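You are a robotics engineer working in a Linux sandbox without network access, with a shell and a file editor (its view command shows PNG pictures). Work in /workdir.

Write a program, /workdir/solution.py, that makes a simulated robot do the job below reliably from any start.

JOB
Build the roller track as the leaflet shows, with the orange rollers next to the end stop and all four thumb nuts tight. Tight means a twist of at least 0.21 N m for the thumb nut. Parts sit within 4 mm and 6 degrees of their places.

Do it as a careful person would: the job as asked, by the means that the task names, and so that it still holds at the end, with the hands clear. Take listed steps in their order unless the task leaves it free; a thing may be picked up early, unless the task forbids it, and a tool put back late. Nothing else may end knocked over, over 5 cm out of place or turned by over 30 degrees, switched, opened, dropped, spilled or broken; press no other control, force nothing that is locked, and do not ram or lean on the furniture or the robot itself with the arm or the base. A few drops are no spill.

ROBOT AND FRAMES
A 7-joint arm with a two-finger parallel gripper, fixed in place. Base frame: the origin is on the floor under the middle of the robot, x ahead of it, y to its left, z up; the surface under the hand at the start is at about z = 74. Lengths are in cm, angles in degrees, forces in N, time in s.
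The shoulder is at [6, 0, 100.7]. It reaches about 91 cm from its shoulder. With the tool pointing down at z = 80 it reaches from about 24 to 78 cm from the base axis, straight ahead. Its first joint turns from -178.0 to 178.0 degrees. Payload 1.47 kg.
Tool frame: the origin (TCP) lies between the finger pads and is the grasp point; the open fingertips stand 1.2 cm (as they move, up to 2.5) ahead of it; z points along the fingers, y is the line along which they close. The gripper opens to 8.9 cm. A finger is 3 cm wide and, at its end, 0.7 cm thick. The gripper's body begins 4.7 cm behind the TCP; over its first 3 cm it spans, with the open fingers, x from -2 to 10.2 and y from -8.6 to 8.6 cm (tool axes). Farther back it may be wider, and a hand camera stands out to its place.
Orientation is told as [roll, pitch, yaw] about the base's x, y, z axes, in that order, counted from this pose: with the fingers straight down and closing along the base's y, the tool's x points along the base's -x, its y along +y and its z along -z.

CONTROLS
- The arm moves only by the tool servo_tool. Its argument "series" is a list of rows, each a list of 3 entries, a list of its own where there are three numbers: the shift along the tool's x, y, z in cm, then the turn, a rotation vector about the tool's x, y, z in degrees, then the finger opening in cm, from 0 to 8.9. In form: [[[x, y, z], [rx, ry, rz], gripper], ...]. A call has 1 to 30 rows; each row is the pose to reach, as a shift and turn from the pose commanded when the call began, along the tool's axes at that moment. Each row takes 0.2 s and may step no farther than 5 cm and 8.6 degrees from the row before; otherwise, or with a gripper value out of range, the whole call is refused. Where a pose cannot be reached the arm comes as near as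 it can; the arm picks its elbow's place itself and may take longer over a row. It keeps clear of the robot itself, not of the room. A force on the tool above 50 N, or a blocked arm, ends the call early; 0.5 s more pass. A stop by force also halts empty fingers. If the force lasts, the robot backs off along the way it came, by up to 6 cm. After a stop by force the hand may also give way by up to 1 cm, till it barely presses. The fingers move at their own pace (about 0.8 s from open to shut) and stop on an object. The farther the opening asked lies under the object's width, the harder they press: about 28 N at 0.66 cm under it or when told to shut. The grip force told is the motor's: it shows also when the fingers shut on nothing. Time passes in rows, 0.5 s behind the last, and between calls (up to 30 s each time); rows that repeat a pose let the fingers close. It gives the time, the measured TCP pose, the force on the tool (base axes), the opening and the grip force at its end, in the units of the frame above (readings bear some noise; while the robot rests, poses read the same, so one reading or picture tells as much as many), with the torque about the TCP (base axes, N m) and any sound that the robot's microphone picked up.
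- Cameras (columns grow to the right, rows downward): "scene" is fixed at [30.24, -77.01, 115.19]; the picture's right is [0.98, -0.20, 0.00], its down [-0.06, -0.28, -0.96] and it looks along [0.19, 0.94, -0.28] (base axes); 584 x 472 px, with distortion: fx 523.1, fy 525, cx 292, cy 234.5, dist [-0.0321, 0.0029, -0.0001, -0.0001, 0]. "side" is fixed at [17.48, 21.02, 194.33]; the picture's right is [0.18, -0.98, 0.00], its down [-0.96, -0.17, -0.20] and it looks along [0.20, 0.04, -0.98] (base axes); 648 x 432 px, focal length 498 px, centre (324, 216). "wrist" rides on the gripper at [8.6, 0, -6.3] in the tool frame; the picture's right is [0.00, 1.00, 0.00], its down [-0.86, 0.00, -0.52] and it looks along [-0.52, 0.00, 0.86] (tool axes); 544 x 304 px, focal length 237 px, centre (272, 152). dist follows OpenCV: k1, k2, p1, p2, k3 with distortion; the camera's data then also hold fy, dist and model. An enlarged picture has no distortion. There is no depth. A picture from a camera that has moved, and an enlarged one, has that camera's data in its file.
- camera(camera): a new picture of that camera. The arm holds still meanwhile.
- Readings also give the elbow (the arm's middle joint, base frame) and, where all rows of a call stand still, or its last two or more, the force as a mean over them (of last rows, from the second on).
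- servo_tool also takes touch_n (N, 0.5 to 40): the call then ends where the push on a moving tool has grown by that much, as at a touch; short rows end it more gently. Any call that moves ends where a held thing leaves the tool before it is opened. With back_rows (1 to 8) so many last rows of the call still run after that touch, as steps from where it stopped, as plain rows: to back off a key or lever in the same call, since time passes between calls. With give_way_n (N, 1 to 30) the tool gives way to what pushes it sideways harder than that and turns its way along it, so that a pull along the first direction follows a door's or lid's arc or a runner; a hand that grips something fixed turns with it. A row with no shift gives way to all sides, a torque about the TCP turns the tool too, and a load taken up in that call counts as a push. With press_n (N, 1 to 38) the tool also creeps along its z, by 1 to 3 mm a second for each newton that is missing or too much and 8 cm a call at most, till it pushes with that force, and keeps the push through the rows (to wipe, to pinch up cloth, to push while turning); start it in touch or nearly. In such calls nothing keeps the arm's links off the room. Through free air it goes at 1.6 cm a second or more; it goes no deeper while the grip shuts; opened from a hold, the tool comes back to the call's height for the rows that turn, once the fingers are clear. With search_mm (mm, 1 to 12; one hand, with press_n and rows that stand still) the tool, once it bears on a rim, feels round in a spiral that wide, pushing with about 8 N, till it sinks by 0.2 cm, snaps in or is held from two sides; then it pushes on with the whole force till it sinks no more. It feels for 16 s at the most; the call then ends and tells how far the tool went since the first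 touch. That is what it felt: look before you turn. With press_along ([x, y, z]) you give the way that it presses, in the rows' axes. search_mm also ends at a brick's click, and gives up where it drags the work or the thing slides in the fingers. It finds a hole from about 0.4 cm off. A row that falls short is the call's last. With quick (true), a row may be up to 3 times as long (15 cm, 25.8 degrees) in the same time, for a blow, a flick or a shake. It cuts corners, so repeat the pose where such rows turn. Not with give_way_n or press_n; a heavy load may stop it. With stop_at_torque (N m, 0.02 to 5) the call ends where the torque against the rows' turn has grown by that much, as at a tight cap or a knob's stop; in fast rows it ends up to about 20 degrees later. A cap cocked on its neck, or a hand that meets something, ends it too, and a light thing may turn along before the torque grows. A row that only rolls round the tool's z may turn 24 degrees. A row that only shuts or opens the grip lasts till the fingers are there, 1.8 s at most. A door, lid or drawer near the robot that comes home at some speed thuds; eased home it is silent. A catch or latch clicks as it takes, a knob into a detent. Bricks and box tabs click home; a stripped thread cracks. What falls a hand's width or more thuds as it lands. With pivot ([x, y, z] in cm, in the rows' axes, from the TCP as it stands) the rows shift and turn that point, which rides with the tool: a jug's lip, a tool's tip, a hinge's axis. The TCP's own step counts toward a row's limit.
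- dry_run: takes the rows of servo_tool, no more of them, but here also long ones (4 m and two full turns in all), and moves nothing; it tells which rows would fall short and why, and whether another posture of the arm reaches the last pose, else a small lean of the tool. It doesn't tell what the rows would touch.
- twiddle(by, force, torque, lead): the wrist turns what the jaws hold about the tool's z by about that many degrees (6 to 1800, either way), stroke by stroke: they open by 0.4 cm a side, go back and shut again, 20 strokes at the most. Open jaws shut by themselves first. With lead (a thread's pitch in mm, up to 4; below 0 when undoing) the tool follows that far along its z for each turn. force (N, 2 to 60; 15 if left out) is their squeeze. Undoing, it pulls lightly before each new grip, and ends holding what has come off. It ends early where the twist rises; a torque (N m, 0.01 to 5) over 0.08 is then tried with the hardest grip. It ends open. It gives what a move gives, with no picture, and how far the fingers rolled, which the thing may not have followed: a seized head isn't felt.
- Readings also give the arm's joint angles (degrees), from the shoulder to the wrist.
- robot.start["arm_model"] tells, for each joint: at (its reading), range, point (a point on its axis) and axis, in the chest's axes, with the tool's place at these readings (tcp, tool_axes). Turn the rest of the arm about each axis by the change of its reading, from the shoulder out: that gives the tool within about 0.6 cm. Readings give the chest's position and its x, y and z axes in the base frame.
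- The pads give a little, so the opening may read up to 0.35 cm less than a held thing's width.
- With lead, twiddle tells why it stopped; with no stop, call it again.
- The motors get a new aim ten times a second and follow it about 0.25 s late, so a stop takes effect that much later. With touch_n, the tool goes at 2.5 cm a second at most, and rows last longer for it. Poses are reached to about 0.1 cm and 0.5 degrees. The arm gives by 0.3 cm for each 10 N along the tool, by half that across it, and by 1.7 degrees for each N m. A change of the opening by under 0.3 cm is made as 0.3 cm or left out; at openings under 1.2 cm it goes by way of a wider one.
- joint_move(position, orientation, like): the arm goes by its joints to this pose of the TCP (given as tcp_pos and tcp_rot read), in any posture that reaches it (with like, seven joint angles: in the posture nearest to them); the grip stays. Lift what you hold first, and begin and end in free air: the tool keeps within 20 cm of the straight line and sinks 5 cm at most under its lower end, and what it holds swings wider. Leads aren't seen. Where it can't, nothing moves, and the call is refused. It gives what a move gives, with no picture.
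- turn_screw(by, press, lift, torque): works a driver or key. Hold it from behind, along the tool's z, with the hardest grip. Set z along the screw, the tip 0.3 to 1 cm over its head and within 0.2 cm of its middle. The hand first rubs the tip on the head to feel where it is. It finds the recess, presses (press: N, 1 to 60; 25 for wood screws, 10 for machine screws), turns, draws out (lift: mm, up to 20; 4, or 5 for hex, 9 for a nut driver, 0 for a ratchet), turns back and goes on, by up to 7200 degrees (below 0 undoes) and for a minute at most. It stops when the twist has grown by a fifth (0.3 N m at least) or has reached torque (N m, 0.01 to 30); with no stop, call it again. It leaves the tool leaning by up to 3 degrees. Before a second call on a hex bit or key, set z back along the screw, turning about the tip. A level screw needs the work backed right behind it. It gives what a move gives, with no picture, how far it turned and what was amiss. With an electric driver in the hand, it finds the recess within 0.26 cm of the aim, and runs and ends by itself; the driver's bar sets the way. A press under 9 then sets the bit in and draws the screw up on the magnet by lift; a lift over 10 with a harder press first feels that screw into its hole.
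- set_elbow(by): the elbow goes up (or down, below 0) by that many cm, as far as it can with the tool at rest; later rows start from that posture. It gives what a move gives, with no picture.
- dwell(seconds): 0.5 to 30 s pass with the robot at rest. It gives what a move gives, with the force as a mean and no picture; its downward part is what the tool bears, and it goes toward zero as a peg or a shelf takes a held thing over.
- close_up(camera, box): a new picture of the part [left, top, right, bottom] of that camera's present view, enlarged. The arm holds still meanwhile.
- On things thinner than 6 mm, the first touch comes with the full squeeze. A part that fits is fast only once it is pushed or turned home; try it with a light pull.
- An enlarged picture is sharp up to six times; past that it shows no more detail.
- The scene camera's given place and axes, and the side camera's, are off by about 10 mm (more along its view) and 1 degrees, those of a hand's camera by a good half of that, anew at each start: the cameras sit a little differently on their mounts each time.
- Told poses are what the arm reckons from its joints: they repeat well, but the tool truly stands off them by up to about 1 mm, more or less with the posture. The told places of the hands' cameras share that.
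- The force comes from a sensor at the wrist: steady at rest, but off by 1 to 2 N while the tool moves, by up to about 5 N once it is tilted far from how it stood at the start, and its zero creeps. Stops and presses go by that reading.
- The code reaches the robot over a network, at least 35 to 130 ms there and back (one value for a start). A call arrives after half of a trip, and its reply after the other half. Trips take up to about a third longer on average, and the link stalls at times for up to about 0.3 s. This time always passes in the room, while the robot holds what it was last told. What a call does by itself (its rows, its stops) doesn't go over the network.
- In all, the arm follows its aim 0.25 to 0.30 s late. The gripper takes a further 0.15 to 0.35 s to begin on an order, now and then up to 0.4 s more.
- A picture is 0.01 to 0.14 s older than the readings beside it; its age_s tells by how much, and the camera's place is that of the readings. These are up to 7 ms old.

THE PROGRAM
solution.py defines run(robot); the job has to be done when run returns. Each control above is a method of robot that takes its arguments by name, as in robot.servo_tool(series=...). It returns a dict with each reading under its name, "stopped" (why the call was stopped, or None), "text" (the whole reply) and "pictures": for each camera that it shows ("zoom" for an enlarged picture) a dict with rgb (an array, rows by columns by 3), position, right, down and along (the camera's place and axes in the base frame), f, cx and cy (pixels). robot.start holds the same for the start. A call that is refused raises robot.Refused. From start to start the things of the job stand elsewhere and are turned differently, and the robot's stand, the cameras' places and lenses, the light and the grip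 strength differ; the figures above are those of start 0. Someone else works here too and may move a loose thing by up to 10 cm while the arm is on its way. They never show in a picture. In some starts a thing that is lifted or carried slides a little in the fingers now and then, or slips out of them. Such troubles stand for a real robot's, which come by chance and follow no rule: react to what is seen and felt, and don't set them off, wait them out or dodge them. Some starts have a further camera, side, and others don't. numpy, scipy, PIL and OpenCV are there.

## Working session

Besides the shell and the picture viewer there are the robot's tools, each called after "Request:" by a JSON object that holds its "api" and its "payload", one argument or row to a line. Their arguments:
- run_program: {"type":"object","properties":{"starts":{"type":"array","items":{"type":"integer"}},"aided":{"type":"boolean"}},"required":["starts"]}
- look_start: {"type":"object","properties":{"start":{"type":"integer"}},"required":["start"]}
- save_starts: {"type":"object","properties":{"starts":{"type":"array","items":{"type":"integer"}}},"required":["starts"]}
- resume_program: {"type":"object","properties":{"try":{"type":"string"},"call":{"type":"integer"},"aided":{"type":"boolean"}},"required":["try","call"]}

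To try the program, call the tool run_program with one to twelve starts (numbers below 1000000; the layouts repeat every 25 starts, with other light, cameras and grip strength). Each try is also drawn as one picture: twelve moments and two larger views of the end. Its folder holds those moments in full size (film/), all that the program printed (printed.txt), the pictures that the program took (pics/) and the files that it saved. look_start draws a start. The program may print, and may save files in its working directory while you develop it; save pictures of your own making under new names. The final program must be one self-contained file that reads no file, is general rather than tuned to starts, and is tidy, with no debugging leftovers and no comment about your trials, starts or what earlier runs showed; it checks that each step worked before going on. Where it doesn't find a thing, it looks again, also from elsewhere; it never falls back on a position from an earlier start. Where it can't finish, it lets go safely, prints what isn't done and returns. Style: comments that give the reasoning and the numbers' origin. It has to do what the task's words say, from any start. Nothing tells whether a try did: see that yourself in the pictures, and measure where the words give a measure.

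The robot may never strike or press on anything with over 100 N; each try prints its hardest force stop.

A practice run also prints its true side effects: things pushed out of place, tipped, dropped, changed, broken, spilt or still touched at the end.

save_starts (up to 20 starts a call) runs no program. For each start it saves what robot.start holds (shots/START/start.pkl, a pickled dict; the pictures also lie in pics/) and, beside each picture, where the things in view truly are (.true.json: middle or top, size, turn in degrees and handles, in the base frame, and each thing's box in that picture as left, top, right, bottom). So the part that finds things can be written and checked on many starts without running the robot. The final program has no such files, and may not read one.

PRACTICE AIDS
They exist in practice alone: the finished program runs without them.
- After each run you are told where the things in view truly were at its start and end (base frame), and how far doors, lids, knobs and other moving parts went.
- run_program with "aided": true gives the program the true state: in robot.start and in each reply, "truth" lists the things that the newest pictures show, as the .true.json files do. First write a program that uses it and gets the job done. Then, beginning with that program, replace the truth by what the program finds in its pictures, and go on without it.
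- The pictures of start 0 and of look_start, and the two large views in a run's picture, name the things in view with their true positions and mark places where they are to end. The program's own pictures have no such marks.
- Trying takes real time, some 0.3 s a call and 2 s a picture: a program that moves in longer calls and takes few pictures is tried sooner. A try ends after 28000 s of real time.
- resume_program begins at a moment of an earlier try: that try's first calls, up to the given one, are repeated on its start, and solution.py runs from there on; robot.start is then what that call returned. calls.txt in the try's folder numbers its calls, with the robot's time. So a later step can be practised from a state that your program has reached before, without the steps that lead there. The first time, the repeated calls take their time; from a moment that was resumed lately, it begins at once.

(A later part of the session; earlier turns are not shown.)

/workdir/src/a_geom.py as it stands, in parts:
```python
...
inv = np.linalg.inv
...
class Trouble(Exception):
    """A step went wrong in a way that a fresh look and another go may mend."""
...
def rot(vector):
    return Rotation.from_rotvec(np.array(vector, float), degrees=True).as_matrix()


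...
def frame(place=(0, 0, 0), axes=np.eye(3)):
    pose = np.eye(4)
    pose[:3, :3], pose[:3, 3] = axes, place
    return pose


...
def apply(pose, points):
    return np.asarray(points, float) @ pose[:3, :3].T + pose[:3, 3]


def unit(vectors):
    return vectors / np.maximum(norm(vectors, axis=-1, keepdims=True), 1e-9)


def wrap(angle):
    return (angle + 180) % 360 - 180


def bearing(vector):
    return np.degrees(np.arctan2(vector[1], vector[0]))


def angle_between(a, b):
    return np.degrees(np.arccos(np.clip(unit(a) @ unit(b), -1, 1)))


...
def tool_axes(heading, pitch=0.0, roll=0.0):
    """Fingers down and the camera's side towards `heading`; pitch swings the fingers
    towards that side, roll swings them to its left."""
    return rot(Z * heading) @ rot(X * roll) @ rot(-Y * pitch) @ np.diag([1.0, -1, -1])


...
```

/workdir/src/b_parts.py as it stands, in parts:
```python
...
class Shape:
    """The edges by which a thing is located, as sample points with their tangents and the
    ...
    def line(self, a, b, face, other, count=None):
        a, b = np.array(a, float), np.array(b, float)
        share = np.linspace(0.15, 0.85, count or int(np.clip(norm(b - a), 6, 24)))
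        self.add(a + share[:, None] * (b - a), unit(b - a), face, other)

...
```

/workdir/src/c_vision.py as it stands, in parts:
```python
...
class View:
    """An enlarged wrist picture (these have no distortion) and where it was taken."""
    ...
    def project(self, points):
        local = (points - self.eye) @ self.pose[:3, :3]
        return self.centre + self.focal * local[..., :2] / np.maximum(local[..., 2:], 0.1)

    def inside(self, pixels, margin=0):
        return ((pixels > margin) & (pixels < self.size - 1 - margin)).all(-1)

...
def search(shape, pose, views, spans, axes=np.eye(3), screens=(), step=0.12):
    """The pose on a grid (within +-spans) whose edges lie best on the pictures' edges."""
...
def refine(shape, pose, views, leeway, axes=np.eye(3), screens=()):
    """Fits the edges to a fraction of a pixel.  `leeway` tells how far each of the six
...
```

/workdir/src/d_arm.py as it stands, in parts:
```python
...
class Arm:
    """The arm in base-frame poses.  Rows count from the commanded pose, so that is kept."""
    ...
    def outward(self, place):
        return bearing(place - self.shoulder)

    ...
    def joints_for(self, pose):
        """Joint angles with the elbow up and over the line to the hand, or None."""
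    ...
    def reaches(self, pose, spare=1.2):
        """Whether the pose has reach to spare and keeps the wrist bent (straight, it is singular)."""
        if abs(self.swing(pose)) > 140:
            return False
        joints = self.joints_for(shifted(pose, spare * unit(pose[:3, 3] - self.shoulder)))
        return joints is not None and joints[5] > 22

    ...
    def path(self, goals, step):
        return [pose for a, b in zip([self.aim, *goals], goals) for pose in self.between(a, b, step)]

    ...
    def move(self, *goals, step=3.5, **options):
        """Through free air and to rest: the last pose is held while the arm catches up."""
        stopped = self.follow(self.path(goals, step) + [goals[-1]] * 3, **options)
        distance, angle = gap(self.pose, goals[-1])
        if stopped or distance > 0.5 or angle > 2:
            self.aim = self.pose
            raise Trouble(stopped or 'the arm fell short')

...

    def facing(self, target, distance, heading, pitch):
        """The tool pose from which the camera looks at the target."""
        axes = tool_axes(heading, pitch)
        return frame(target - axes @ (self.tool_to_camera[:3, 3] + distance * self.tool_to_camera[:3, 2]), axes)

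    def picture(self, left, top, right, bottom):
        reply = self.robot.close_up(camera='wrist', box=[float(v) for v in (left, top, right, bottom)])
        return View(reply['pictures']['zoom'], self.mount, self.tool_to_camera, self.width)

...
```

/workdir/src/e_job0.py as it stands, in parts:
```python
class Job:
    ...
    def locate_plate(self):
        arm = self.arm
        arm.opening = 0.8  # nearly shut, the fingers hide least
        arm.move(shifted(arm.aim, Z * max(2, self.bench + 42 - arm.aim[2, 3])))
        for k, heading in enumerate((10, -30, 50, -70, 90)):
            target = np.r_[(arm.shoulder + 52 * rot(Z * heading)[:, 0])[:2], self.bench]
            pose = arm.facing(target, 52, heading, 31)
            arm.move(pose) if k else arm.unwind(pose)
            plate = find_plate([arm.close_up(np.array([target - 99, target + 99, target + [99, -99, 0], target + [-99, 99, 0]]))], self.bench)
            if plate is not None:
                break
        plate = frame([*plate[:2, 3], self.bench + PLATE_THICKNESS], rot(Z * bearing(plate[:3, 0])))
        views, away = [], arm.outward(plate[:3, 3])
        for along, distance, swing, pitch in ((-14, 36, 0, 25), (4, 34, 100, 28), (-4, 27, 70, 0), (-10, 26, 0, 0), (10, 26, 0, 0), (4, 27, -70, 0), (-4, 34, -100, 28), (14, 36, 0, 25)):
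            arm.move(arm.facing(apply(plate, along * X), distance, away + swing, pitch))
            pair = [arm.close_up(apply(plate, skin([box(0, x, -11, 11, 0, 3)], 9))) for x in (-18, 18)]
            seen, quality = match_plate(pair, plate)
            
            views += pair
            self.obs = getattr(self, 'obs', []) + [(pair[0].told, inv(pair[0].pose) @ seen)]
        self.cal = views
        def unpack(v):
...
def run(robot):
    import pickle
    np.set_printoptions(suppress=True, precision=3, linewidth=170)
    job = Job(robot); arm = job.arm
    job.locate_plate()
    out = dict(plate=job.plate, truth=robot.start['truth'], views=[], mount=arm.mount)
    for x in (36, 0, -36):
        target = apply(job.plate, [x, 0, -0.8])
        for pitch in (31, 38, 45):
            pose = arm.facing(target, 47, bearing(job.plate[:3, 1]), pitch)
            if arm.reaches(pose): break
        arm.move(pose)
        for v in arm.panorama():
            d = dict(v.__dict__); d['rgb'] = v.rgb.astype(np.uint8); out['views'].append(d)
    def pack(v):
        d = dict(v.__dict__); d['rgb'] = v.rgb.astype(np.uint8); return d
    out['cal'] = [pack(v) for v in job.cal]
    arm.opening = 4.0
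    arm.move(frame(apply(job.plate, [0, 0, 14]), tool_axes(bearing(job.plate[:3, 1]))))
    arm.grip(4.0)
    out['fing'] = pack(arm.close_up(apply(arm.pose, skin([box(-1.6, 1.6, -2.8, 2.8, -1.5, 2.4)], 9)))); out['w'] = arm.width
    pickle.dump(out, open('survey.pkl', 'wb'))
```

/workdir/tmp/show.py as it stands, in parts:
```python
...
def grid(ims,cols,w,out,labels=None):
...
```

View /workdir/tmp/m_side.png

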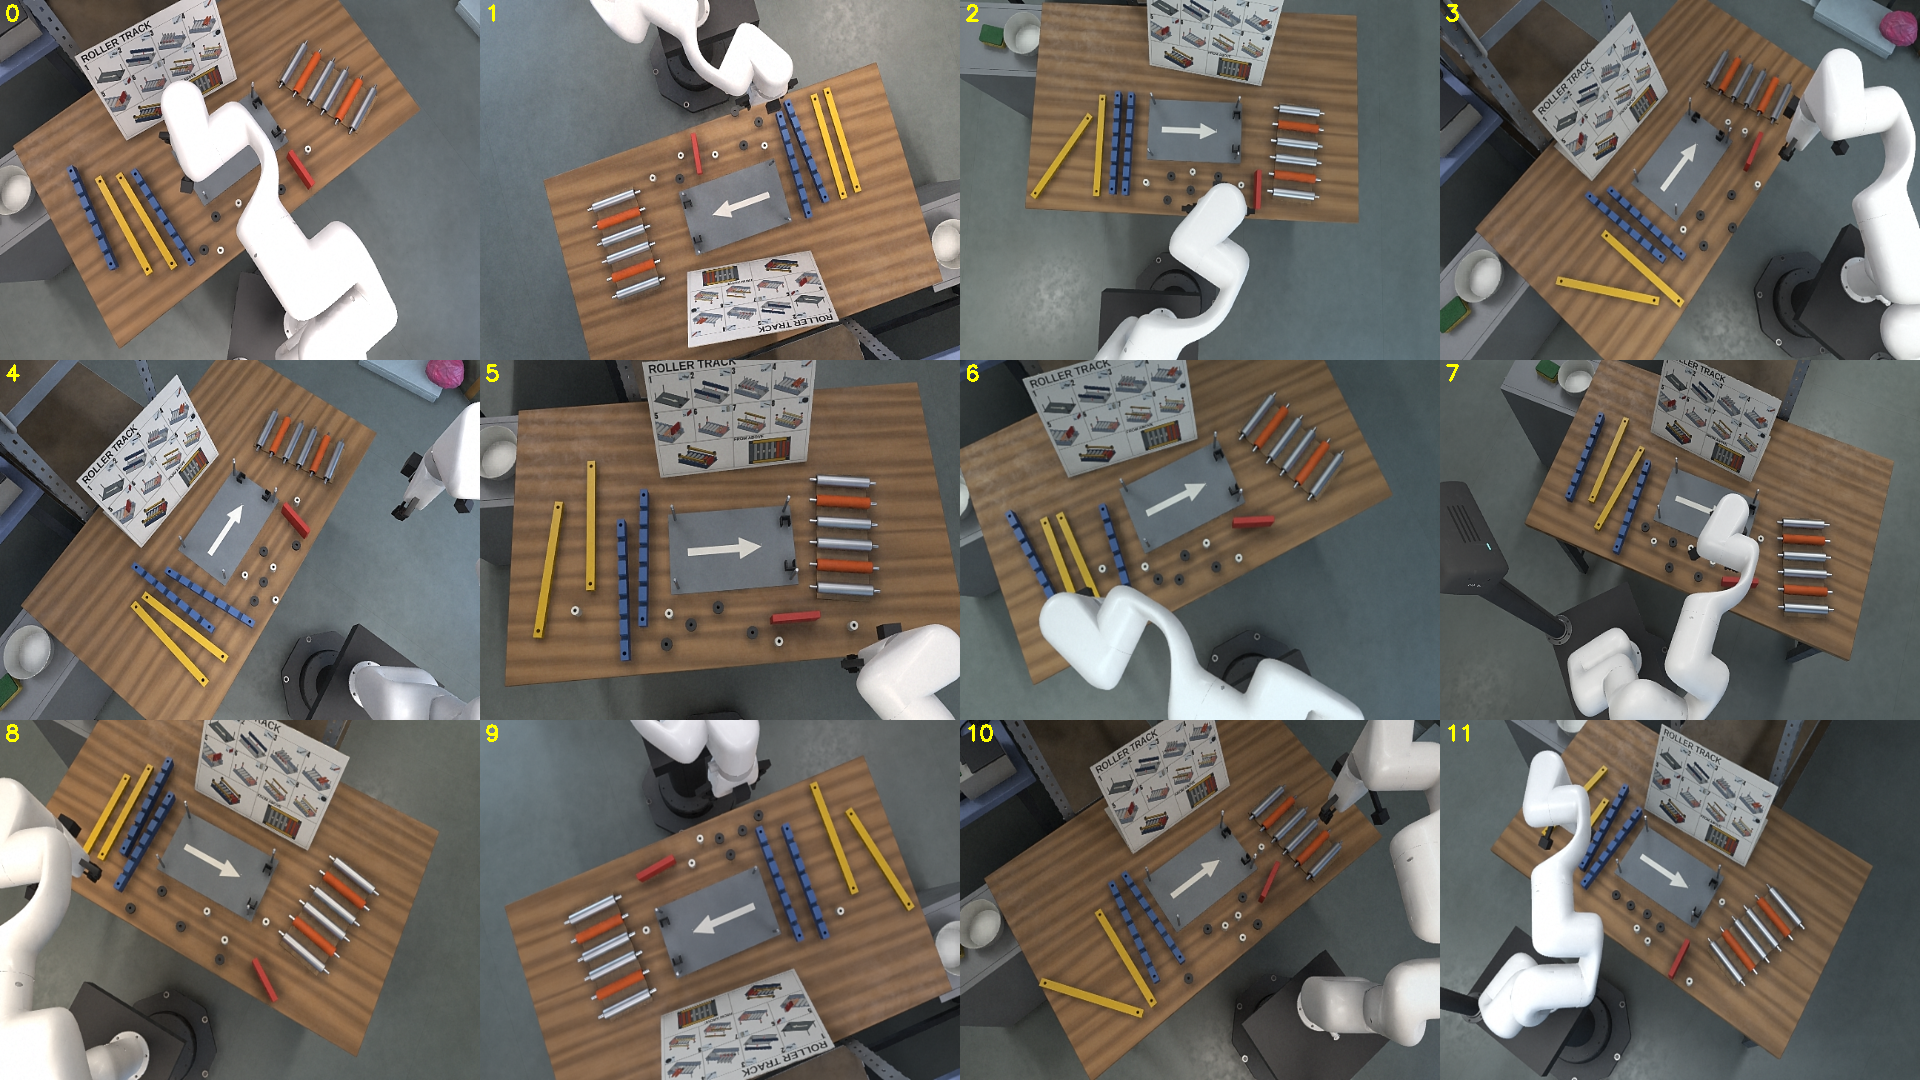

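```bash
cd /workdir && cat > tmp/lib.py <<'EOF'
import pickle,sys,time,glob,json,os
sys.path.insert(0,'/workdir/tmp'); from show import grid
for f in sorted(glob.glob('/workdir/src/[a-d]_*.py')): exec(open(f).read())
np.set_printoptions(suppress=True,precision=2,linewidth=170)
def unpack(d):
    v=View.__new__(View); v.__dict__.update(d); v.rgb=v.rgb.astype(np.float32); return v
NAMES={'slotted side rail':'rail','guide bar':'bar','steel roller':'steel roller','brake roller':'orange roller','spacer sleeve':'sleeve','end stop':'end stop','thumb nut':'nut'}
class Fake:
    def __init__(s,i): s.start=pickle.load(open(f'/workdir/shots/{i}/start.pkl','rb'))
EOF
cat > tmp/t3.py <<'EOF'
exec(open('/workdir/tmp/lib.py').read())
for i in range(12):
    a=Arm(Fake(i)); print(i,a.shoulder,a.aim[:3,3], a.robot.start['chest axes'])
for z in (76,80,84,88,92):
    r=60
    while a.joints_for(frame([a.shoulder[0]+r,a.shoulder[1],z],tool_axes(0))) is not None: r+=0.25
    print(z,r)
for f in sorted(glob.glob('runs/*/survey.pkl')):
    s=pickle.load(open(f,'rb')); print(f,s['plate'][:3,3],bearing(s['plate'][:3,0]))
EOF
python3 tmp/t3.py; cat runs/007_start3/printed.txt | tail -5; cat runs/007_start3/calls.txt | cut -c1-200 | tail -20
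```

```text
0 [  6.02   0.   100.69] [ 39.96  35.49 106.95] [[1.0, 0.0, 0.0], [0.0, 1.0, 0.0], [0.0, 0.0, 1.0]]
1 [  5.98  -0.01 100.7 ] [ 44.94  10.98 101.59] [[1.0, -0.0004, 0.0], [0.0004, 1.0, 0.0], [0.0, 0.0, 1.0]]
2 [  5.99  -0.01 100.72] [ 42.21 -16.27 108.21] [[1.0, -0.0004, 0.0], [0.0004, 1.0, 0.0], [0.0, 0.0, 1.0]]
3 [  6.01   0.01 100.7 ] [ 46.06  -5.11 106.58] [[1.0, -0.0004, 0.0], [0.0004, 1.0, 0.0], [0.0, 0.0, 1.0]]
4 [  6.01   0.01 100.72] [ 27.48 -34.14 108.93] [[1.0, 0.0, 0.0], [0.0, 1.0, 0.0], [0.0, 0.0, 1.0]]
5 [  6.01   0.02 100.69] [ 34.06 -34.47  99.42] [[1.0, -0.0004, 0.0], [0.0004, 1.0, 0.0], [0.0, 0.0, 1.0]]
6 [  5.99   0.01 100.69] [ 44.49  29.52 104.55] [[1.0, 0.0, 0.0], [0.0, 1.0, 0.0], [0.0, 0.0, 1.0]]
7 [  6.01   0.02 100.71] [ 45.01  11.01 100.22] [[1.0, 0.0002, 0.0], [-0.0002, 1.0, 0.0], [0.0, 0.0, 1.0]]
8 [  5.99  -0.   100.71] [ 40.46  22.5  107.03] [[1.0, -0.0004, 0.0], [0.0004, 1.0, 0.0], [0.0, 0.0, 1.0]]
9 [  6.    -0.   100.69] [ 40.33   3.71 105.36] [[1.0, -0.0004, 0.0], [0.0004, 1.0, 0.0], [0.0, 0.0, 1.0]]
10 [  6.    -0.01 100.68] [ 40.55 -23.85 108.91] [[1.0, -0.0004, 0.0], [0.0004, 1.0, 0.0], [0.0, 0.0, 1.0]]
11 [  6.    -0.   100.69] [ 43.83   7.15 108.92] [[1.0, -0.0004, 0.0], [0.0004, 1.0, 0.0], [0.0, 0.0, 1.0]]
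76 72.75
80 72.5
84 72.25
88 71.5
92 70.75
runs/006_start1/survey.pkl [68.5  -3.97 74.78] -89.8568362177508
runs/006_start2/survey.pkl [68.5  -9.08 74.75] -90.08036934319912
runs/007_start0/survey.pkl [51.33 31.42 74.8 ] -45.08194446113955
runs/007_start5/survey.pkl [63.56 -9.07 74.8 ] -89.99441930569355
runs/007_start6/survey.pkl [68.49  0.99 74.77] -90.07556877348934
runs/007_start8/survey.pkl [63.56  0.9  74.8 ] -90.12936763718703
    arm.move(arm.facing(apply(plate, along * X), distance, away + swing, pitch))
    ~~~~~~~~^^^^^^^^^^^^^^^^^^^^^^^^^^^^^^^^^^^^^^^^^^^^^^^^^^^^^^^^^^^^^^^^^^^^
  File "solution.py", line 651, in move
    raise Trouble(stopped or 'the arm fell short')
<run_path>.Trouble: the arm fell short
1 1.8 s servo_tool
2 5.4 s joint_move
3 6.8 s servo_tool
4 6.9 s close_up
5 10.7 s servo_tool
6 10.8 s close_up
7 10.9 s close_up
8 15.2 s servo_tool
```

```bash
cd /workdir && python3 - <<'EOF'
s=open('src/d_arm.py').read()
old=s[s.index("    def facing(self"):s.index("    def picture(self")]
new='''    def facing(self, target, distance, swing, pitch):
        """A tool pose from which the camera looks at the target.  Where the one asked for
        is out of reach, the hand leans outwards or inwards as far as it has to."""
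        away = self.outward(target)
        for lean in sorted(range(-60, 61, 4), key=abs):
            axes = rot(-lean * rot(Z * away)[:, 1]) @ tool_axes(away + swing, pitch)
            pose = frame(target - axes @ (self.tool_to_camera[:3, 3] + distance * self.tool_to_camera[:3, 2]), axes)
            if self.reaches(pose):
                return pose
        raise Trouble('no viewpoint within reach')

'''
open('src/d_arm.py','w').write(s.replace(old,new))
s=open('src/e_job0.py').read()
s=s.replace("arm.facing(target, 52, heading, 31)","arm.facing(target, 52, 0, 31)").replace("distance, away + swing, pitch","distance, swing, pitch")
old=s[s.index("        for pitch in (31, 38, 45)"):s.index("        arm.move(pose)\n        for v in arm.panorama")]
s=s.replace(old,"        pose = arm.facing(target, 47, wrap(bearing(job.plate[:3, 1]) - arm.outward(target)), 31)\n")
s=s[:s.index("    arm.opening = 4.0")]+"    pickle.dump(out, open('survey.pkl', 'wb'))\n"
s=s.replace("    out['cal'] = [pack(v) for v in job.cal]\n","")
open('src/e_job0.py','w').write(s)
EOF
cat src/a_geom.py src/b_parts.py src/c_vision.py src/d_arm.py src/e_job0.py > solution.py; tail -22 solution.py
```

```text
        plate, arm.mount = unpack(sol.x)
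        
        for v in views: v.correct(arm.mount)
        self.plate, arm.mount, miss = calibrate(views, plate, arm.mount)
        print('edge-level', self.plate[:3, 3], rotvec(self.plate[:3, :3]), arm.mount[:3, 3], rotvec(arm.mount[:3, :3]), miss)
        self.bench = self.plate[2, 3] - PLATE_THICKNESS

def run(robot):
    import pickle
    np.set_printoptions(suppress=True, precision=3, linewidth=170)
    job = Job(robot); arm = job.arm
    job.locate_plate()
    out = dict(plate=job.plate, truth=robot.start['truth'], views=[], mount=arm.mount)
    for x in (36, 0, -36):
        target = apply(job.plate, [x, 0, -0.8])
        pose = arm.facing(target, 47, wrap(bearing(job.plate[:3, 1]) - arm.outward(target)), 31)
        arm.move(pose)
        for v in arm.panorama():
            d = dict(v.__dict__); d['rgb'] = v.rgb.astype(np.uint8); out['views'].append(d)
    def pack(v):
        d = dict(v.__dict__); d['rgb'] = v.rgb.astype(np.uint8); return d
    pickle.dump(out, open('survey.pkl', 'wb'))
```

Request:
{"api": "run_program", "payload": {
  "starts": [3,4,7,9,10,11],
  "aided": true
}}

```text
start 3: the program ran to its end; ended at 54 s after 43 calls; force stops 0; side effects: none; picture: runs/008_start3/film.png
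truly, at the start (base frame, cm): slotted side rail middle [71.2, 29.6, 75.8], turned -1.0 degrees; guide bar middle [64.0, 40.4, 74.8], turned 0.0 degrees; slotted side rail middle [75.9, 34.7, 75.8], turned -179.0 degrees; guide bar middle [68.5, 51.9, 74.8], turned 28.0 degrees; steel roller middle [56.9, -33.2, 76.2], turned 0.0 degrees; steel roller middle [67.6, -31.7, 76.2], turned 0.0 degrees; steel roller middle [73.0, -31.0, 76.2], turned 0.0 degrees; steel roller middle [83.7, -29.5, 76.2], turned 0.0 degrees; brake roller middle [62.3, -32.4, 76.2], turned 0.0 degrees; brake roller middle [78.4, -30.2, 76.2], turned 0.0 degrees; spacer sleeve middle [48.1, -3.0, 75.5], turned -176.0 degrees; spacer sleeve middle [61.7, -15.6, 75.5], turned 156.0 degrees; spacer sleeve middle [59.9, 23.7, 75.5], turned 38.0 degrees; spacer sleeve middle [68.4, -14.5, 75.5], turned -103.0 degrees; end stop middle [55.3, -11.1, 77.1], turned 11.0 degrees; thumb nut middle [51.8, 23.1, 74.8], turned 15.0 degrees
truly, at the end (base frame, cm): slotted side rail middle [71.2, 29.6, 75.8], turned -1.0 degrees; guide bar middle [64.0, 40.4, 74.8], turned 0.0 degrees; slotted side rail middle [75.9, 34.7, 75.8], turned -179.0 degrees; guide bar middle [68.5, 51.9, 74.8], turned 28.0 degrees; steel roller middle [56.9, -33.2, 76.2], turned 0.0 degrees; steel roller middle [67.6, -31.7, 76.2], turned 0.0 degrees; steel roller middle [73.0, -31.0, 76.2], turned 0.0 degrees; steel roller middle [83.7, -29.5, 76.2], turned 0.0 degrees; brake roller middle [62.3, -32.4, 76.2], turned 0.0 degrees; brake roller middle [78.4, -30.2, 76.2], turned 0.0 degrees; spacer sleeve middle [48.1, -3.0, 75.5], turned -176.0 degrees; spacer sleeve middle [61.7, -15.6, 75.5], turned 156.0 degrees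; spacer sleeve middle [59.9, 23.7, 75.5], turned 38.0 degrees; spacer sleeve middle [68.4, -14.5, 75.5], turned -103.0 degrees; end stop middle [55.3, -11.1, 77.1], turned 11.0 degrees; thumb nut middle [51.8, 23.1, 74.8], turned 15.0 degrees
edge-level [73.464  6.129 74.812] [  0.      0.    -89.966] [-0.112  0.463  0.265] [-0.479 -0.282  0.493] 0.021186667293005054

start 4: the program ran to its end; ended at 51 s after 43 calls; force stops 0; side effects: none; picture: runs/008_start4/film.png
truly, at the start (base frame, cm): slotted side rail middle [60.7, 8.7, 75.8], turned 6.0 degrees; guide bar middle [62.6, 20.0, 74.8], turned 1.0 degrees; slotted side rail middle [70.5, 15.5, 75.8], turned 0.0 degrees; guide bar middle [63.8, 26.3, 74.8], turned -7.0 degrees; steel roller middle [49.4, -53.4, 76.2], turned 0.0 degrees; steel roller middle [60.1, -51.9, 76.2], turned 0.0 degrees; steel roller middle [65.4, -51.1, 76.2], turned 0.0 degrees; steel roller middle [76.1, -49.6, 76.2], turned 0.0 degrees; brake roller middle [54.7, -52.6, 76.2], turned 0.0 degrees; brake roller middle [70.8, -50.3, 76.2], turned 0.0 degrees; spacer sleeve middle [48.3, -10.5, 75.5], turned 86.0 degrees; spacer sleeve middle [42.4, -2.8, 75.5], turned 151.0 degrees; spacer sleeve middle [54.7, -3.2, 75.5], turned -63.0 degrees; spacer sleeve middle [53.0, -33.5, 75.5], turned 9.0 degrees; end stop middle [49.9, -27.1, 77.1], turned 75.0 degrees; thumb nut middle [47.9, 1.1, 74.8], turned 143.0 degrees
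truly, at the end (base frame, cm): slotted side rail middle [60.7, 8.7, 75.8], turned 6.0 degrees; guide bar middle [62.6, 20.0, 74.8], turned 1.0 degrees; slotted side rail middle [70.5, 15.5, 75.8], turned 0.0 degrees; guide bar middle [63.8, 26.3, 74.8], turned -7.0 degrees; steel roller middle [49.4, -53.4, 76.2], turned 0.0 degrees; steel roller middle [60.1, -51.9, 76.2], turned 0.0 degrees; steel roller middle [65.4, -51.1, 76.2], turned 0.0 degrees; steel roller middle [76.1, -49.6, 76.2], turned 0.0 degrees; brake roller middle [54.7, -52.6, 76.2], turned 0.0 degrees; brake roller middle [70.8, -50.3, 76.2], turned 0.0 degrees; spacer sleeve middle [48.3, -10.5, 75.5], turned 86.0 degrees; spacer sleeve middle [42.4, -2.8, 75.5], turned 151.0 degrees; spacer sleeve middle [54.7, -3.2, 75.5], turned -63.0 degrees; spacer sleeve middle [53.0, -33.5, 75.5], turned 9.0 degrees; end stop middle [49.9, -27.1, 77.1], turned 75.0 degrees; thumb nut middle [47.9, 1.1, 74.8], turned 143.0 degrees
edge-level [ 68.481 -13.988  74.76 ] [ -0.    -0.   -90.07] [0.37  0.063 0.316] [-0.121 -0.171  0.173] 0.02652521028700554

start 7: the program ran to its end; ended at 56 s after 43 calls; force stops 0; side effects: none; picture: runs/008_start7/film.png
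truly, at the start (base frame, cm): slotted side rail middle [18.0, 66.9, 75.8], turned 48.0 degrees; guide bar middle [25.6, 51.6, 74.8], turned 38.0 degrees; slotted side rail middle [27.2, 43.2, 75.8], turned 47.0 degrees; guide bar middle [25.7, 62.9, 74.8], turned 45.0 degrees; steel roller middle [67.8, -11.0, 76.2], turned 0.0 degrees; steel roller middle [72.7, -1.4, 76.2], turned 0.0 degrees; steel roller middle [75.2, 3.4, 76.2], turned 0.0 degrees; steel roller middle [80.2, 13.0, 76.2], turned 0.0 degrees; brake roller middle [70.3, -6.2, 76.2], turned 0.0 degrees; brake roller middle [77.7, 8.2, 76.2], turned 0.0 degrees; spacer sleeve middle [45.5, 14.6, 75.5], turned -28.0 degrees; spacer sleeve middle [29.5, 28.9, 75.5], turned -52.0 degrees; spacer sleeve middle [40.4, 21.6, 75.5], turned -167.0 degrees; spacer sleeve middle [64.0, 14.5, 75.5], turned -33.0 degrees; end stop middle [50.8, 5.0, 77.1], turned 63.0 degrees; thumb nut middle [28.7, 35.1, 74.8], turned -144.0 degrees
truly, at the end (base frame, cm): slotted side rail middle [18.0, 66.9, 75.8], turned 48.0 degrees; guide bar middle [25.6, 51.6, 74.8], turned 38.0 degrees; slotted side rail middle [27.2, 43.2, 75.8], turned 47.0 degrees; guide bar middle [25.7, 62.9, 74.8], turned 45.0 degrees; steel roller middle [67.8, -11.0, 76.2], turned 0.0 degrees; steel roller middle [72.7, -1.4, 76.2], turned 0.0 degrees; steel roller middle [75.2, 3.4, 76.2], turned 0.0 degrees; steel roller middle [80.2, 13.0, 76.2], turned 0.0 degrees; brake roller middle [70.3, -6.2, 76.2], turned 0.0 degrees; brake roller middle [77.7, 8.2, 76.2], turned 0.0 degrees; spacer sleeve middle [45.5, 14.6, 75.5], turned -28.0 degrees; spacer sleeve middle [29.5, 28.9, 75.5], turned -52.0 degrees; spacer sleeve middle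 [40.4, 21.6, 75.5], turned -167.0 degrees; spacer sleeve middle [64.0, 14.5, 75.5], turned -33.0 degrees; end stop middle [50.8, 5.0, 77.1], turned 63.0 degrees; thumb nut middle [28.7, 35.1, 74.8], turned -144.0 degrees
edge-level [51.408 31.454 74.763] [  0.      0.    -45.054] [-0.117 -0.044 -0.03 ] [-0.453 -0.807 -0.33 ] 0.02256050134575996

start 9: the program ran to its end; ended at 54 s after 43 calls; force stops 0; side effects: none; picture: runs/008_start9/film.png
truly, at the start (base frame, cm): slotted side rail middle [60.7, 12.1, 75.8], turned 1.0 degrees; guide bar middle [65.2, 43.5, 74.8], turned 13.0 degrees; slotted side rail middle [62.7, 19.6, 75.8], turned 0.0 degrees; guide bar middle [54.8, 32.6, 74.8], turned -179.0 degrees; steel roller middle [47.3, -43.0, 76.2], turned 0.0 degrees; steel roller middle [58.0, -42.5, 76.2], turned 0.0 degrees; steel roller middle [63.4, -42.2, 76.2], turned 0.0 degrees; steel roller middle [74.2, -41.7, 76.2], turned 0.0 degrees; brake roller middle [52.6, -42.8, 76.2], turned 0.0 degrees; brake roller middle [68.8, -41.9, 76.2], turned 0.0 degrees; spacer sleeve middle [46.1, -10.7, 75.5], turned -143.0 degrees; spacer sleeve middle [74.1, 26.4, 75.5], turned -170.0 degrees; spacer sleeve middle [58.1, -29.8, 75.5], turned 133.0 degrees; spacer sleeve middle [40.7, -6.0, 75.5], turned -50.0 degrees; end stop middle [43.8, -21.1, 77.1], turned -174.0 degrees; thumb nut middle [40.7, 13.2, 74.8], turned 167.0 degrees
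truly, at the end (base frame, cm): slotted side rail middle [60.7, 12.1, 75.8], turned 1.0 degrees; guide bar middle [65.2, 43.5, 74.8], turned 13.0 degrees; slotted side rail middle [62.7, 19.6, 75.8], turned 0.0 degrees; guide bar middle [54.8, 32.6, 74.8], turned -179.0 degrees; steel roller middle [47.3, -43.0, 76.2], turned 0.0 degrees; steel roller middle [58.0, -42.5, 76.2], turned 0.0 degrees; steel roller middle [63.4, -42.2, 76.2], turned 0.0 degrees; steel roller middle [74.2, -41.7, 76.2], turned 0.0 degrees; brake roller middle [52.6, -42.8, 76.2], turned 0.0 degrees; brake roller middle [68.8, -41.9, 76.2], turned 0.0 degrees; spacer sleeve middle [46.1, -10.7, 75.5], turned -143.0 degrees; spacer sleeve middle [74.1, 26.4, 75.5], turned -170.0 degrees; spacer sleeve middle [58.1, -29.8, 75.5], turned 133.0 degrees; spacer sleeve middle [40.7, -6.0, 75.5], turned -50.0 degrees; end stop middle [43.8, -21.1, 77.1], turned -174.0 degrees; thumb nut middle [40.7, 13.2, 74.8], turned 167.0 degrees
edge-level [63.487 -8.919 74.887] [  0.     0.   -89.98] [-0.585  0.445  0.717] [ 0.14   0.114 -0.359] 0.02104088582196245

start 10: the program ran to its end; ended at 51 s after 43 calls; force stops 0; side effects: none; picture: runs/008_start10/film.png
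truly, at the start (base frame, cm): slotted side rail middle [56.8, 26.7, 75.8], turned 1.0 degrees; guide bar middle [52.5, 40.2, 74.8], turned 0.0 degrees; slotted side rail middle [56.9, 33.9, 75.8], turned -7.0 degrees; guide bar middle [49.1, 54.6, 74.8], turned 39.0 degrees; steel roller middle [37.0, -30.4, 76.2], turned 0.0 degrees; steel roller middle [47.8, -29.2, 76.2], turned 0.0 degrees; steel roller middle [53.1, -28.6, 76.2], turned 0.0 degrees; steel roller middle [63.9, -27.4, 76.2], turned 0.0 degrees; brake roller middle [42.4, -29.8, 76.2], turned 0.0 degrees; brake roller middle [58.5, -28.0, 76.2], turned 0.0 degrees; spacer sleeve middle [40.6, 9.4, 75.5], turned -91.0 degrees; spacer sleeve middle [34.6, 7.1, 75.5], turned -53.0 degrees; spacer sleeve middle [52.8, -15.5, 75.5], turned 125.0 degrees; spacer sleeve middle [40.6, 4.3, 75.5], turned 139.0 degrees; end stop middle [42.4, -10.2, 77.1], turned -154.0 degrees; thumb nut middle [35.7, 27.5, 74.8], turned 156.0 degrees
truly, at the end (base frame, cm): slotted side rail middle [56.8, 26.7, 75.8], turned 1.0 degrees; guide bar middle [52.5, 40.2, 74.8], turned 0.0 degrees; slotted side rail middle [56.9, 33.9, 75.8], turned -7.0 degrees; guide bar middle [49.1, 54.6, 74.8], turned 39.0 degrees; steel roller middle [37.0, -30.4, 76.2], turned 0.0 degrees; steel roller middle [47.8, -29.2, 76.2], turned 0.0 degrees; steel roller middle [53.1, -28.6, 76.2], turned 0.0 degrees; steel roller middle [63.9, -27.4, 76.2], turned 0.0 degrees; brake roller middle [42.4, -29.8, 76.2], turned 0.0 degrees; brake roller middle [58.5, -28.0, 76.2], turned 0.0 degrees; spacer sleeve middle [40.6, 9.4, 75.5], turned -91.0 degrees; spacer sleeve middle [34.6, 7.1, 75.5], turned -53.0 degrees; spacer sleeve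 middle [52.8, -15.5, 75.5], turned 125.0 degrees; spacer sleeve middle [40.6, 4.3, 75.5], turned 139.0 degrees; end stop middle [42.4, -10.2, 77.1], turned -154.0 degrees; thumb nut middle [35.7, 27.5, 74.8], turned 156.0 degrees
edge-level [58.482  5.866 74.835] [ -0.     -0.    -90.099] [-0.243  0.02   0.068] [ 0.047  0.486 -0.236] 0.02480349647983322

start 11: the program ran to its end; ended at 51 s after 43 calls; force stops 0; side effects: none; picture: runs/008_start11/film.png
truly, at the start (base frame, cm): slotted side rail middle [55.1, 8.0, 75.8], turned -3.0 degrees; guide bar middle [51.8, 20.1, 74.8], turned 0.0 degrees; slotted side rail middle [59.5, 14.6, 75.8], turned 6.0 degrees; guide bar middle [61.8, 29.7, 74.8], turned 173.0 degrees; steel roller middle [45.3, -45.3, 76.2], turned 0.0 degrees; steel roller middle [55.6, -48.7, 76.2], turned 0.0 degrees; steel roller middle [60.7, -50.3, 76.2], turned 0.0 degrees; steel roller middle [71.0, -53.7, 76.2], turned 0.0 degrees; brake roller middle [50.4, -47.0, 76.2], turned 0.0 degrees; brake roller middle [65.8, -52.0, 76.2], turned 0.0 degrees; spacer sleeve middle [36.4, -19.9, 75.5], turned 122.0 degrees; spacer sleeve middle [37.6, -14.7, 75.5], turned -85.0 degrees; spacer sleeve middle [60.3, -34.7, 75.5], turned 44.0 degrees; spacer sleeve middle [33.7, -38.1, 75.5], turned 56.0 degrees; end stop middle [37.3, -31.9, 77.1], turned -86.0 degrees; thumb nut middle [42.8, -2.2, 74.8], turned 21.0 degrees
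truly, at the end (base frame, cm): slotted side rail middle [55.1, 8.0, 75.8], turned -3.0 degrees; guide bar middle [51.8, 20.1, 74.8], turned 0.0 degrees; slotted side rail middle [59.5, 14.6, 75.8], turned 6.0 degrees; guide bar middle [61.8, 29.7, 74.8], turned 173.0 degrees; steel roller middle [45.3, -45.3, 76.2], turned 0.0 degrees; steel roller middle [55.6, -48.7, 76.2], turned 0.0 degrees; steel roller middle [60.7, -50.3, 76.2], turned 0.0 degrees; steel roller middle [71.0, -53.7, 76.2], turned 0.0 degrees; brake roller middle [50.4, -47.0, 76.2], turned 0.0 degrees; brake roller middle [65.8, -52.0, 76.2], turned 0.0 degrees; spacer sleeve middle [36.4, -19.9, 75.5], turned 122.0 degrees; spacer sleeve middle [37.6, -14.7, 75.5], turned -85.0 degrees; spacer sleeve middle [60.3, -34.7, 75.5], turned 44.0 degrees; spacer sleeve middle [33.7, -38.1, 75.5], turned 56.0 degrees; end stop middle [37.3, -31.9, 77.1], turned -86.0 degrees; thumb nut middle [42.8, -2.2, 74.8], turned 21.0 degrees
edge-level [ 58.469 -13.986  74.79 ] [  0.      0.    -89.996] [-0.462  0.277 -0.115] [-0.462 -0.501  0.322] 0.03037363505310811
```

```bash
cd /workdir && cat >> tmp/lib.py <<'EOF'
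def survey(i):
    f=sorted(glob.glob(f'/workdir/runs/*_start{i}/survey.pkl'))[-1]
    s=pickle.load(open(f,'rb')); s['views']=[unpack(d) for d in s['views']]; return s
EOF
cat > tmp/t4.py <<'EOF'
exec(open('/workdir/tmp/lib.py').read())
ims=[]
for i in range(12):
    s=survey(i); P=s['plate']
    gx,gy=np.meshgrid(np.arange(-70,70,0.22),np.arange(42,-40,-0.22))
    pts=apply(P,np.dstack([gx,gy,np.full(gx.shape,-0.8)]))
    tot=np.zeros((*gx.shape,3),np.float32); w=np.zeros(gx.shape,np.float32)
    for v in s['views']:
        px=v.project(pts); ww=v.inside(px)*unit(v.eye-pts)[...,2]**12
        tot+=ww[...,None]*cv2.remap(v.rgb,px.astype(np.float32),None,cv2.INTER_LINEAR); w+=ww
    im=(tot/np.maximum(w,1e-9)[...,None]).astype(np.uint8)
    for x in range(-60,61,20): cv2.line(im,(int((x+70)/.22),0),(int((x+70)/.22),8),(0,255,0),1)
    for y in range(-40,41,10): cv2.line(im,(0,int((42-y)/.22)),(8,int((42-y)/.22)),(0,255,0),1)
    ims.append(im)
grid(ims,3,636,'tmp/g.png',list(range(12)))
EOF
python3 tmp/t4.py
```

```text
(no output)
```

View /workdir/tmp/g.png

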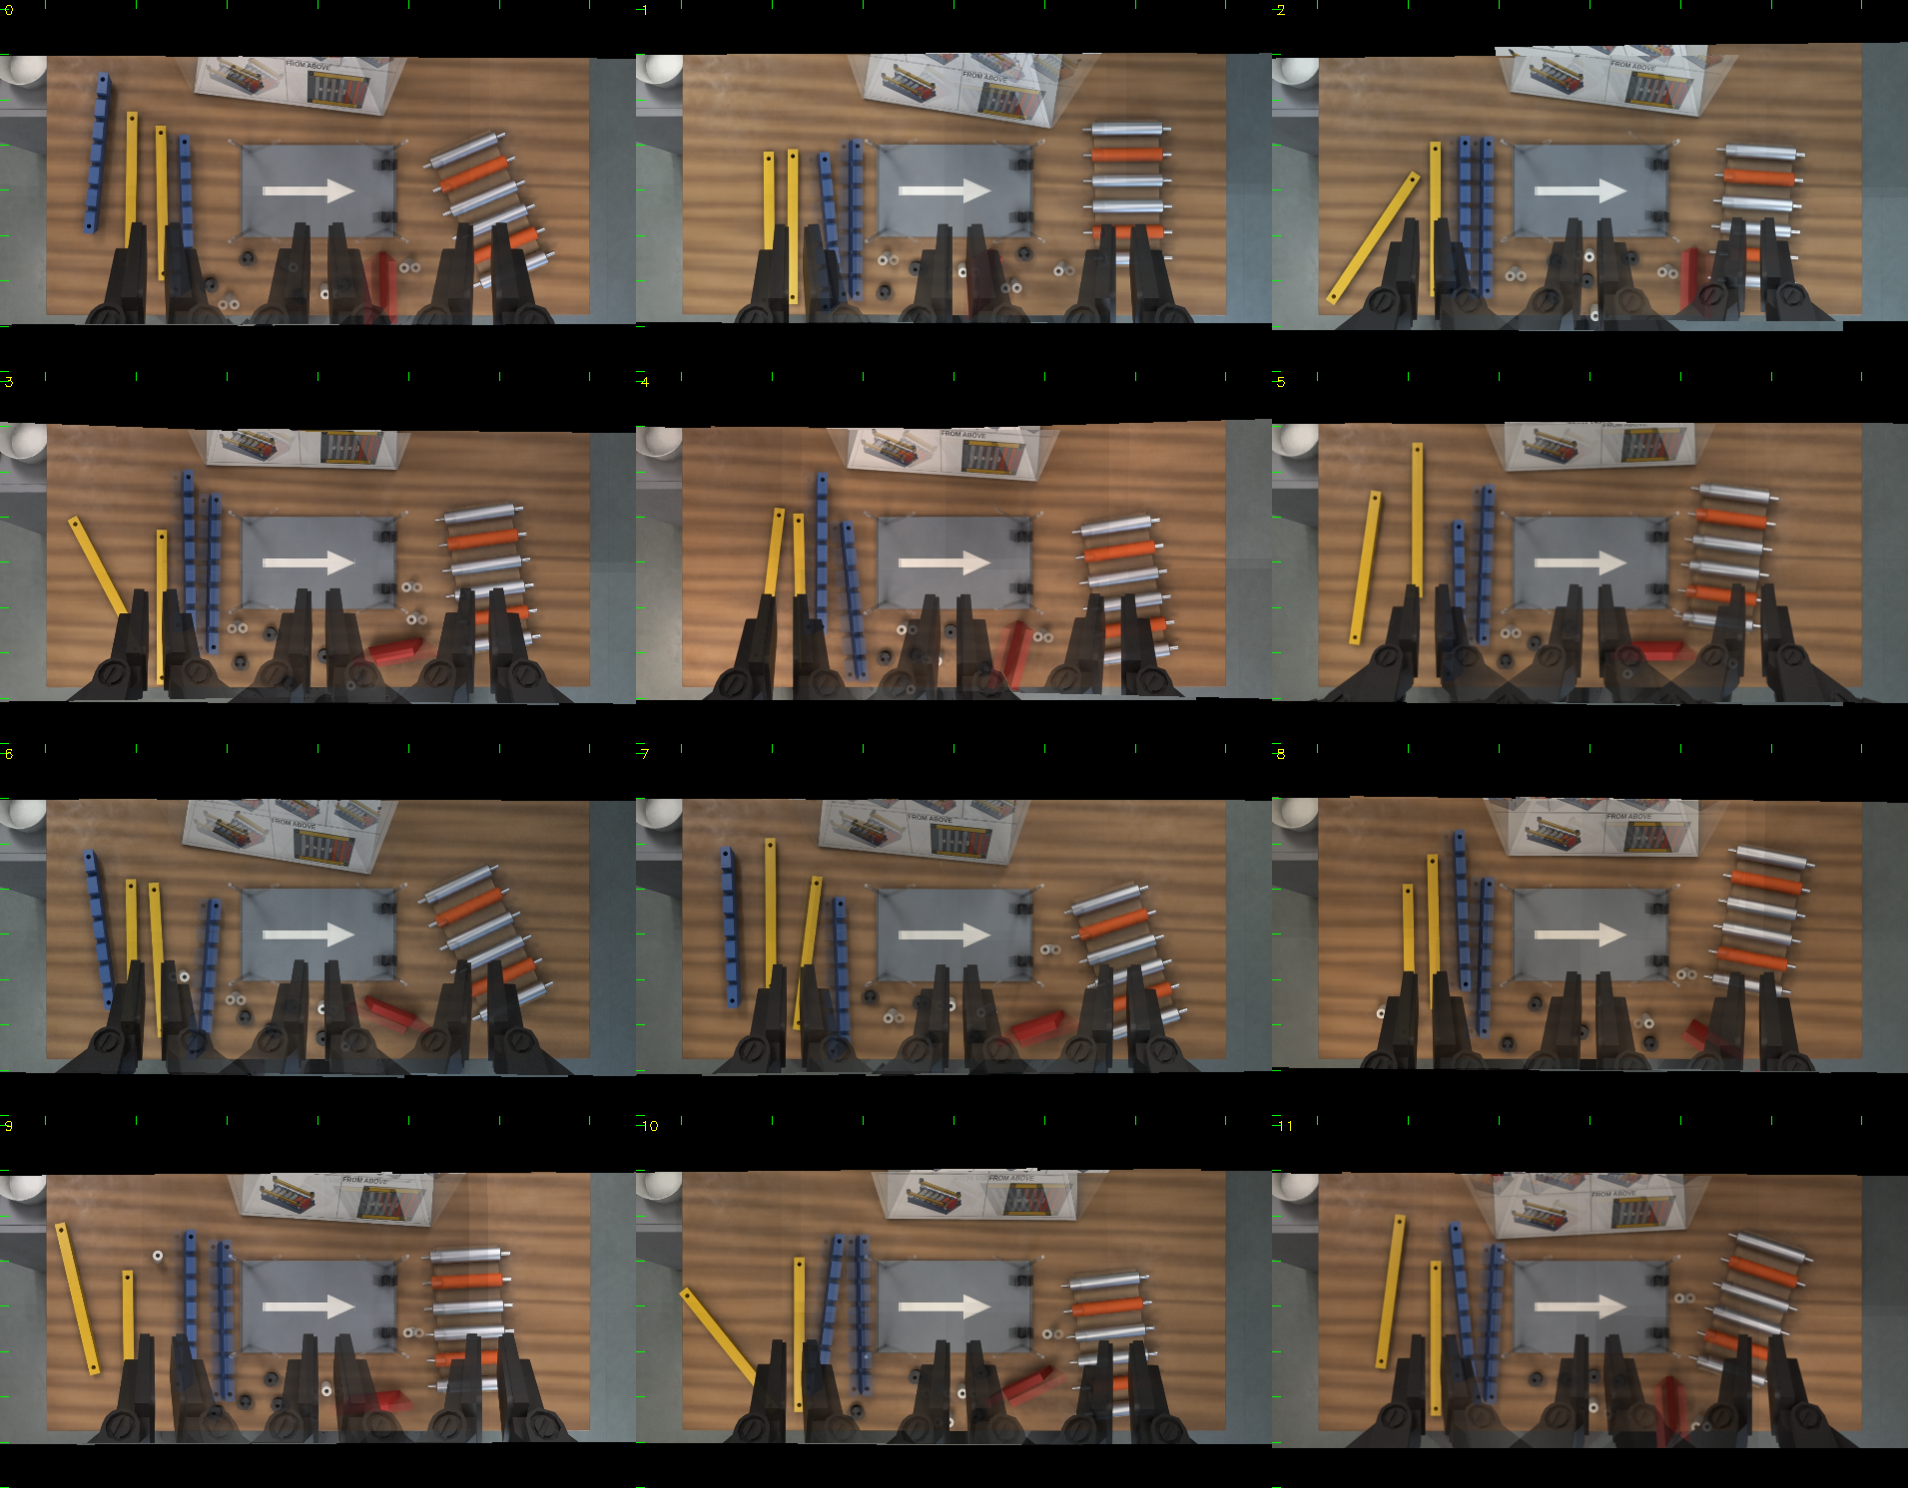

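```bash
cd /workdir && cat > tmp/t5.py <<'EOF'
exec(open('/workdir/tmp/lib.py').read())
ims=[]
for i in (0,1,4,6):
    s=Fake(i).start
    ims+= [s['pictures']['scene']['rgb'], s['pictures']['side']['rgb']]
grid(ims,4,480,'tmp/g.png')
EOF
python3 tmp/t5.py
```

```text
(no output)
```

View /workdir/tmp/g.png

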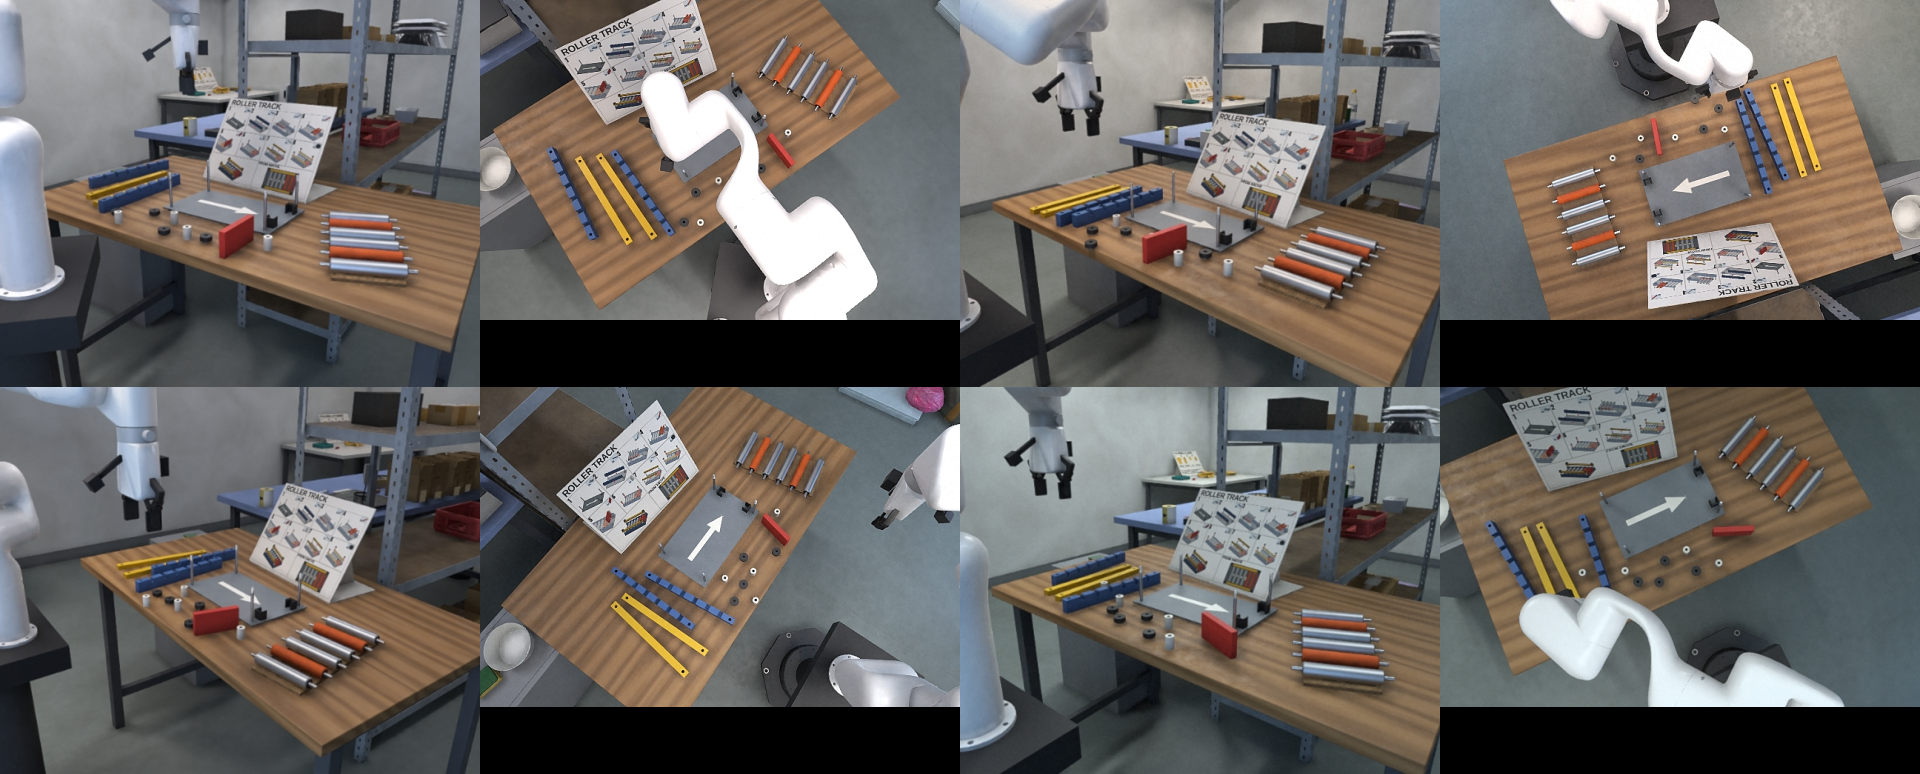

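```bash
cd /workdir && cat > tmp/t6.py <<'EOF'
exec(open('/workdir/tmp/lib.py').read())
def sheet(w):
    sh=Shape((w,0.1,15),(0,0,0))
    sh.line((-w,0,0),(w,0,0),-Y,-Y)
    for x in (-w,w): sh.line((x,0,-3),(x,0,20),-Y,-Y)
    return sh
for i,(cx,cy,yaw) in {1:(1,17.2,-9),3:(-3.5,21,-1),6:(-9,17,-9),9:(-6,19,-3.5)}.items():
    s=survey(i); P=s['plate']
    best=[]
    for w in (20.75,21,21.25):
      for lean in (25,30,35,40):
        p=P@frame((cx,cy,-0.7),rot(Z*yaw)@rot(-X*lean))
        p=search(sheet(w),p,s['views'],(1.2,1.2,0,0,0,2),axes=P[:3,:3],step=0.3)
        p,q=refine(sheet(w),p,s['views'],(1,1,0.5,5,0,2),axes=P[:3,:3])
        l=inv(P)@p; best.append((round(q,2),w,l[:3,3],bearing(l[:3,0]),angle_between(l[:3,2],Z)))
    for b in sorted(best,key=lambda b:-b[0])[:3]: print(i,b)
EOF
python3 tmp/t6.py
```

```text
1 (np.float64(0.86), 20.75, array([ 0.54, 16.63,  0.61]), np.float64(-9.219785434202533), np.float64(30.832795344701005))
1 (np.float64(0.69), 20.75, array([ 0.47, 16.62,  0.67]), np.float64(-9.25327996090934), np.float64(42.20693857309921))
1 (np.float64(0.68), 21, array([ 0.64, 16.89, -0.11]), np.float64(-8.865494050186992), np.float64(30.060099161346052))
3 (np.float64(0.99), 21, array([-3.72, 20.88, -0.28]), np.float64(-1.4037494415325704), np.float64(29.623162388345705))
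3 (np.float64(0.92), 20.75, array([-3.8 , 21.41, -1.45]), np.float64(-1.2787008248833864), np.float64(30.380836344276194))
3 (np.float64(0.92), 21, array([-3.73, 20.85, -0.23]), np.float64(-1.369486276853735), np.float64(29.83157051603309))
6 (np.float64(0.96), 21, array([-9.33, 16.52, -0.24]), np.float64(-9.149936623811866), np.float64(29.999944601231714))
6 (np.float64(0.89), 21.25, array([-9.51, 16.63, -0.53]), np.float64(-9.454507547078208), np.float64(30.595043462432297))
6 (np.float64(0.87), 21.25, array([-9.58, 16.55, -0.22]), np.float64(-9.106873787324151), np.float64(29.96551705534895))
9 (np.float64(0.7), 20.75, array([-5.77, 19.56, -0.79]), np.float64(-3.700157356986213), np.float64(42.7928914684068))
9 (np.float64(0.7), 21, array([-5.45, 19.56, -0.86]), np.float64(-3.7063215515828305), np.float64(32.95441738419165))
9 (np.float64(0.69), 20.75, array([-6.33, 19.47, -0.5 ]), np.float64(-3.686616889118589), np.float64(27.61470944676907))
```

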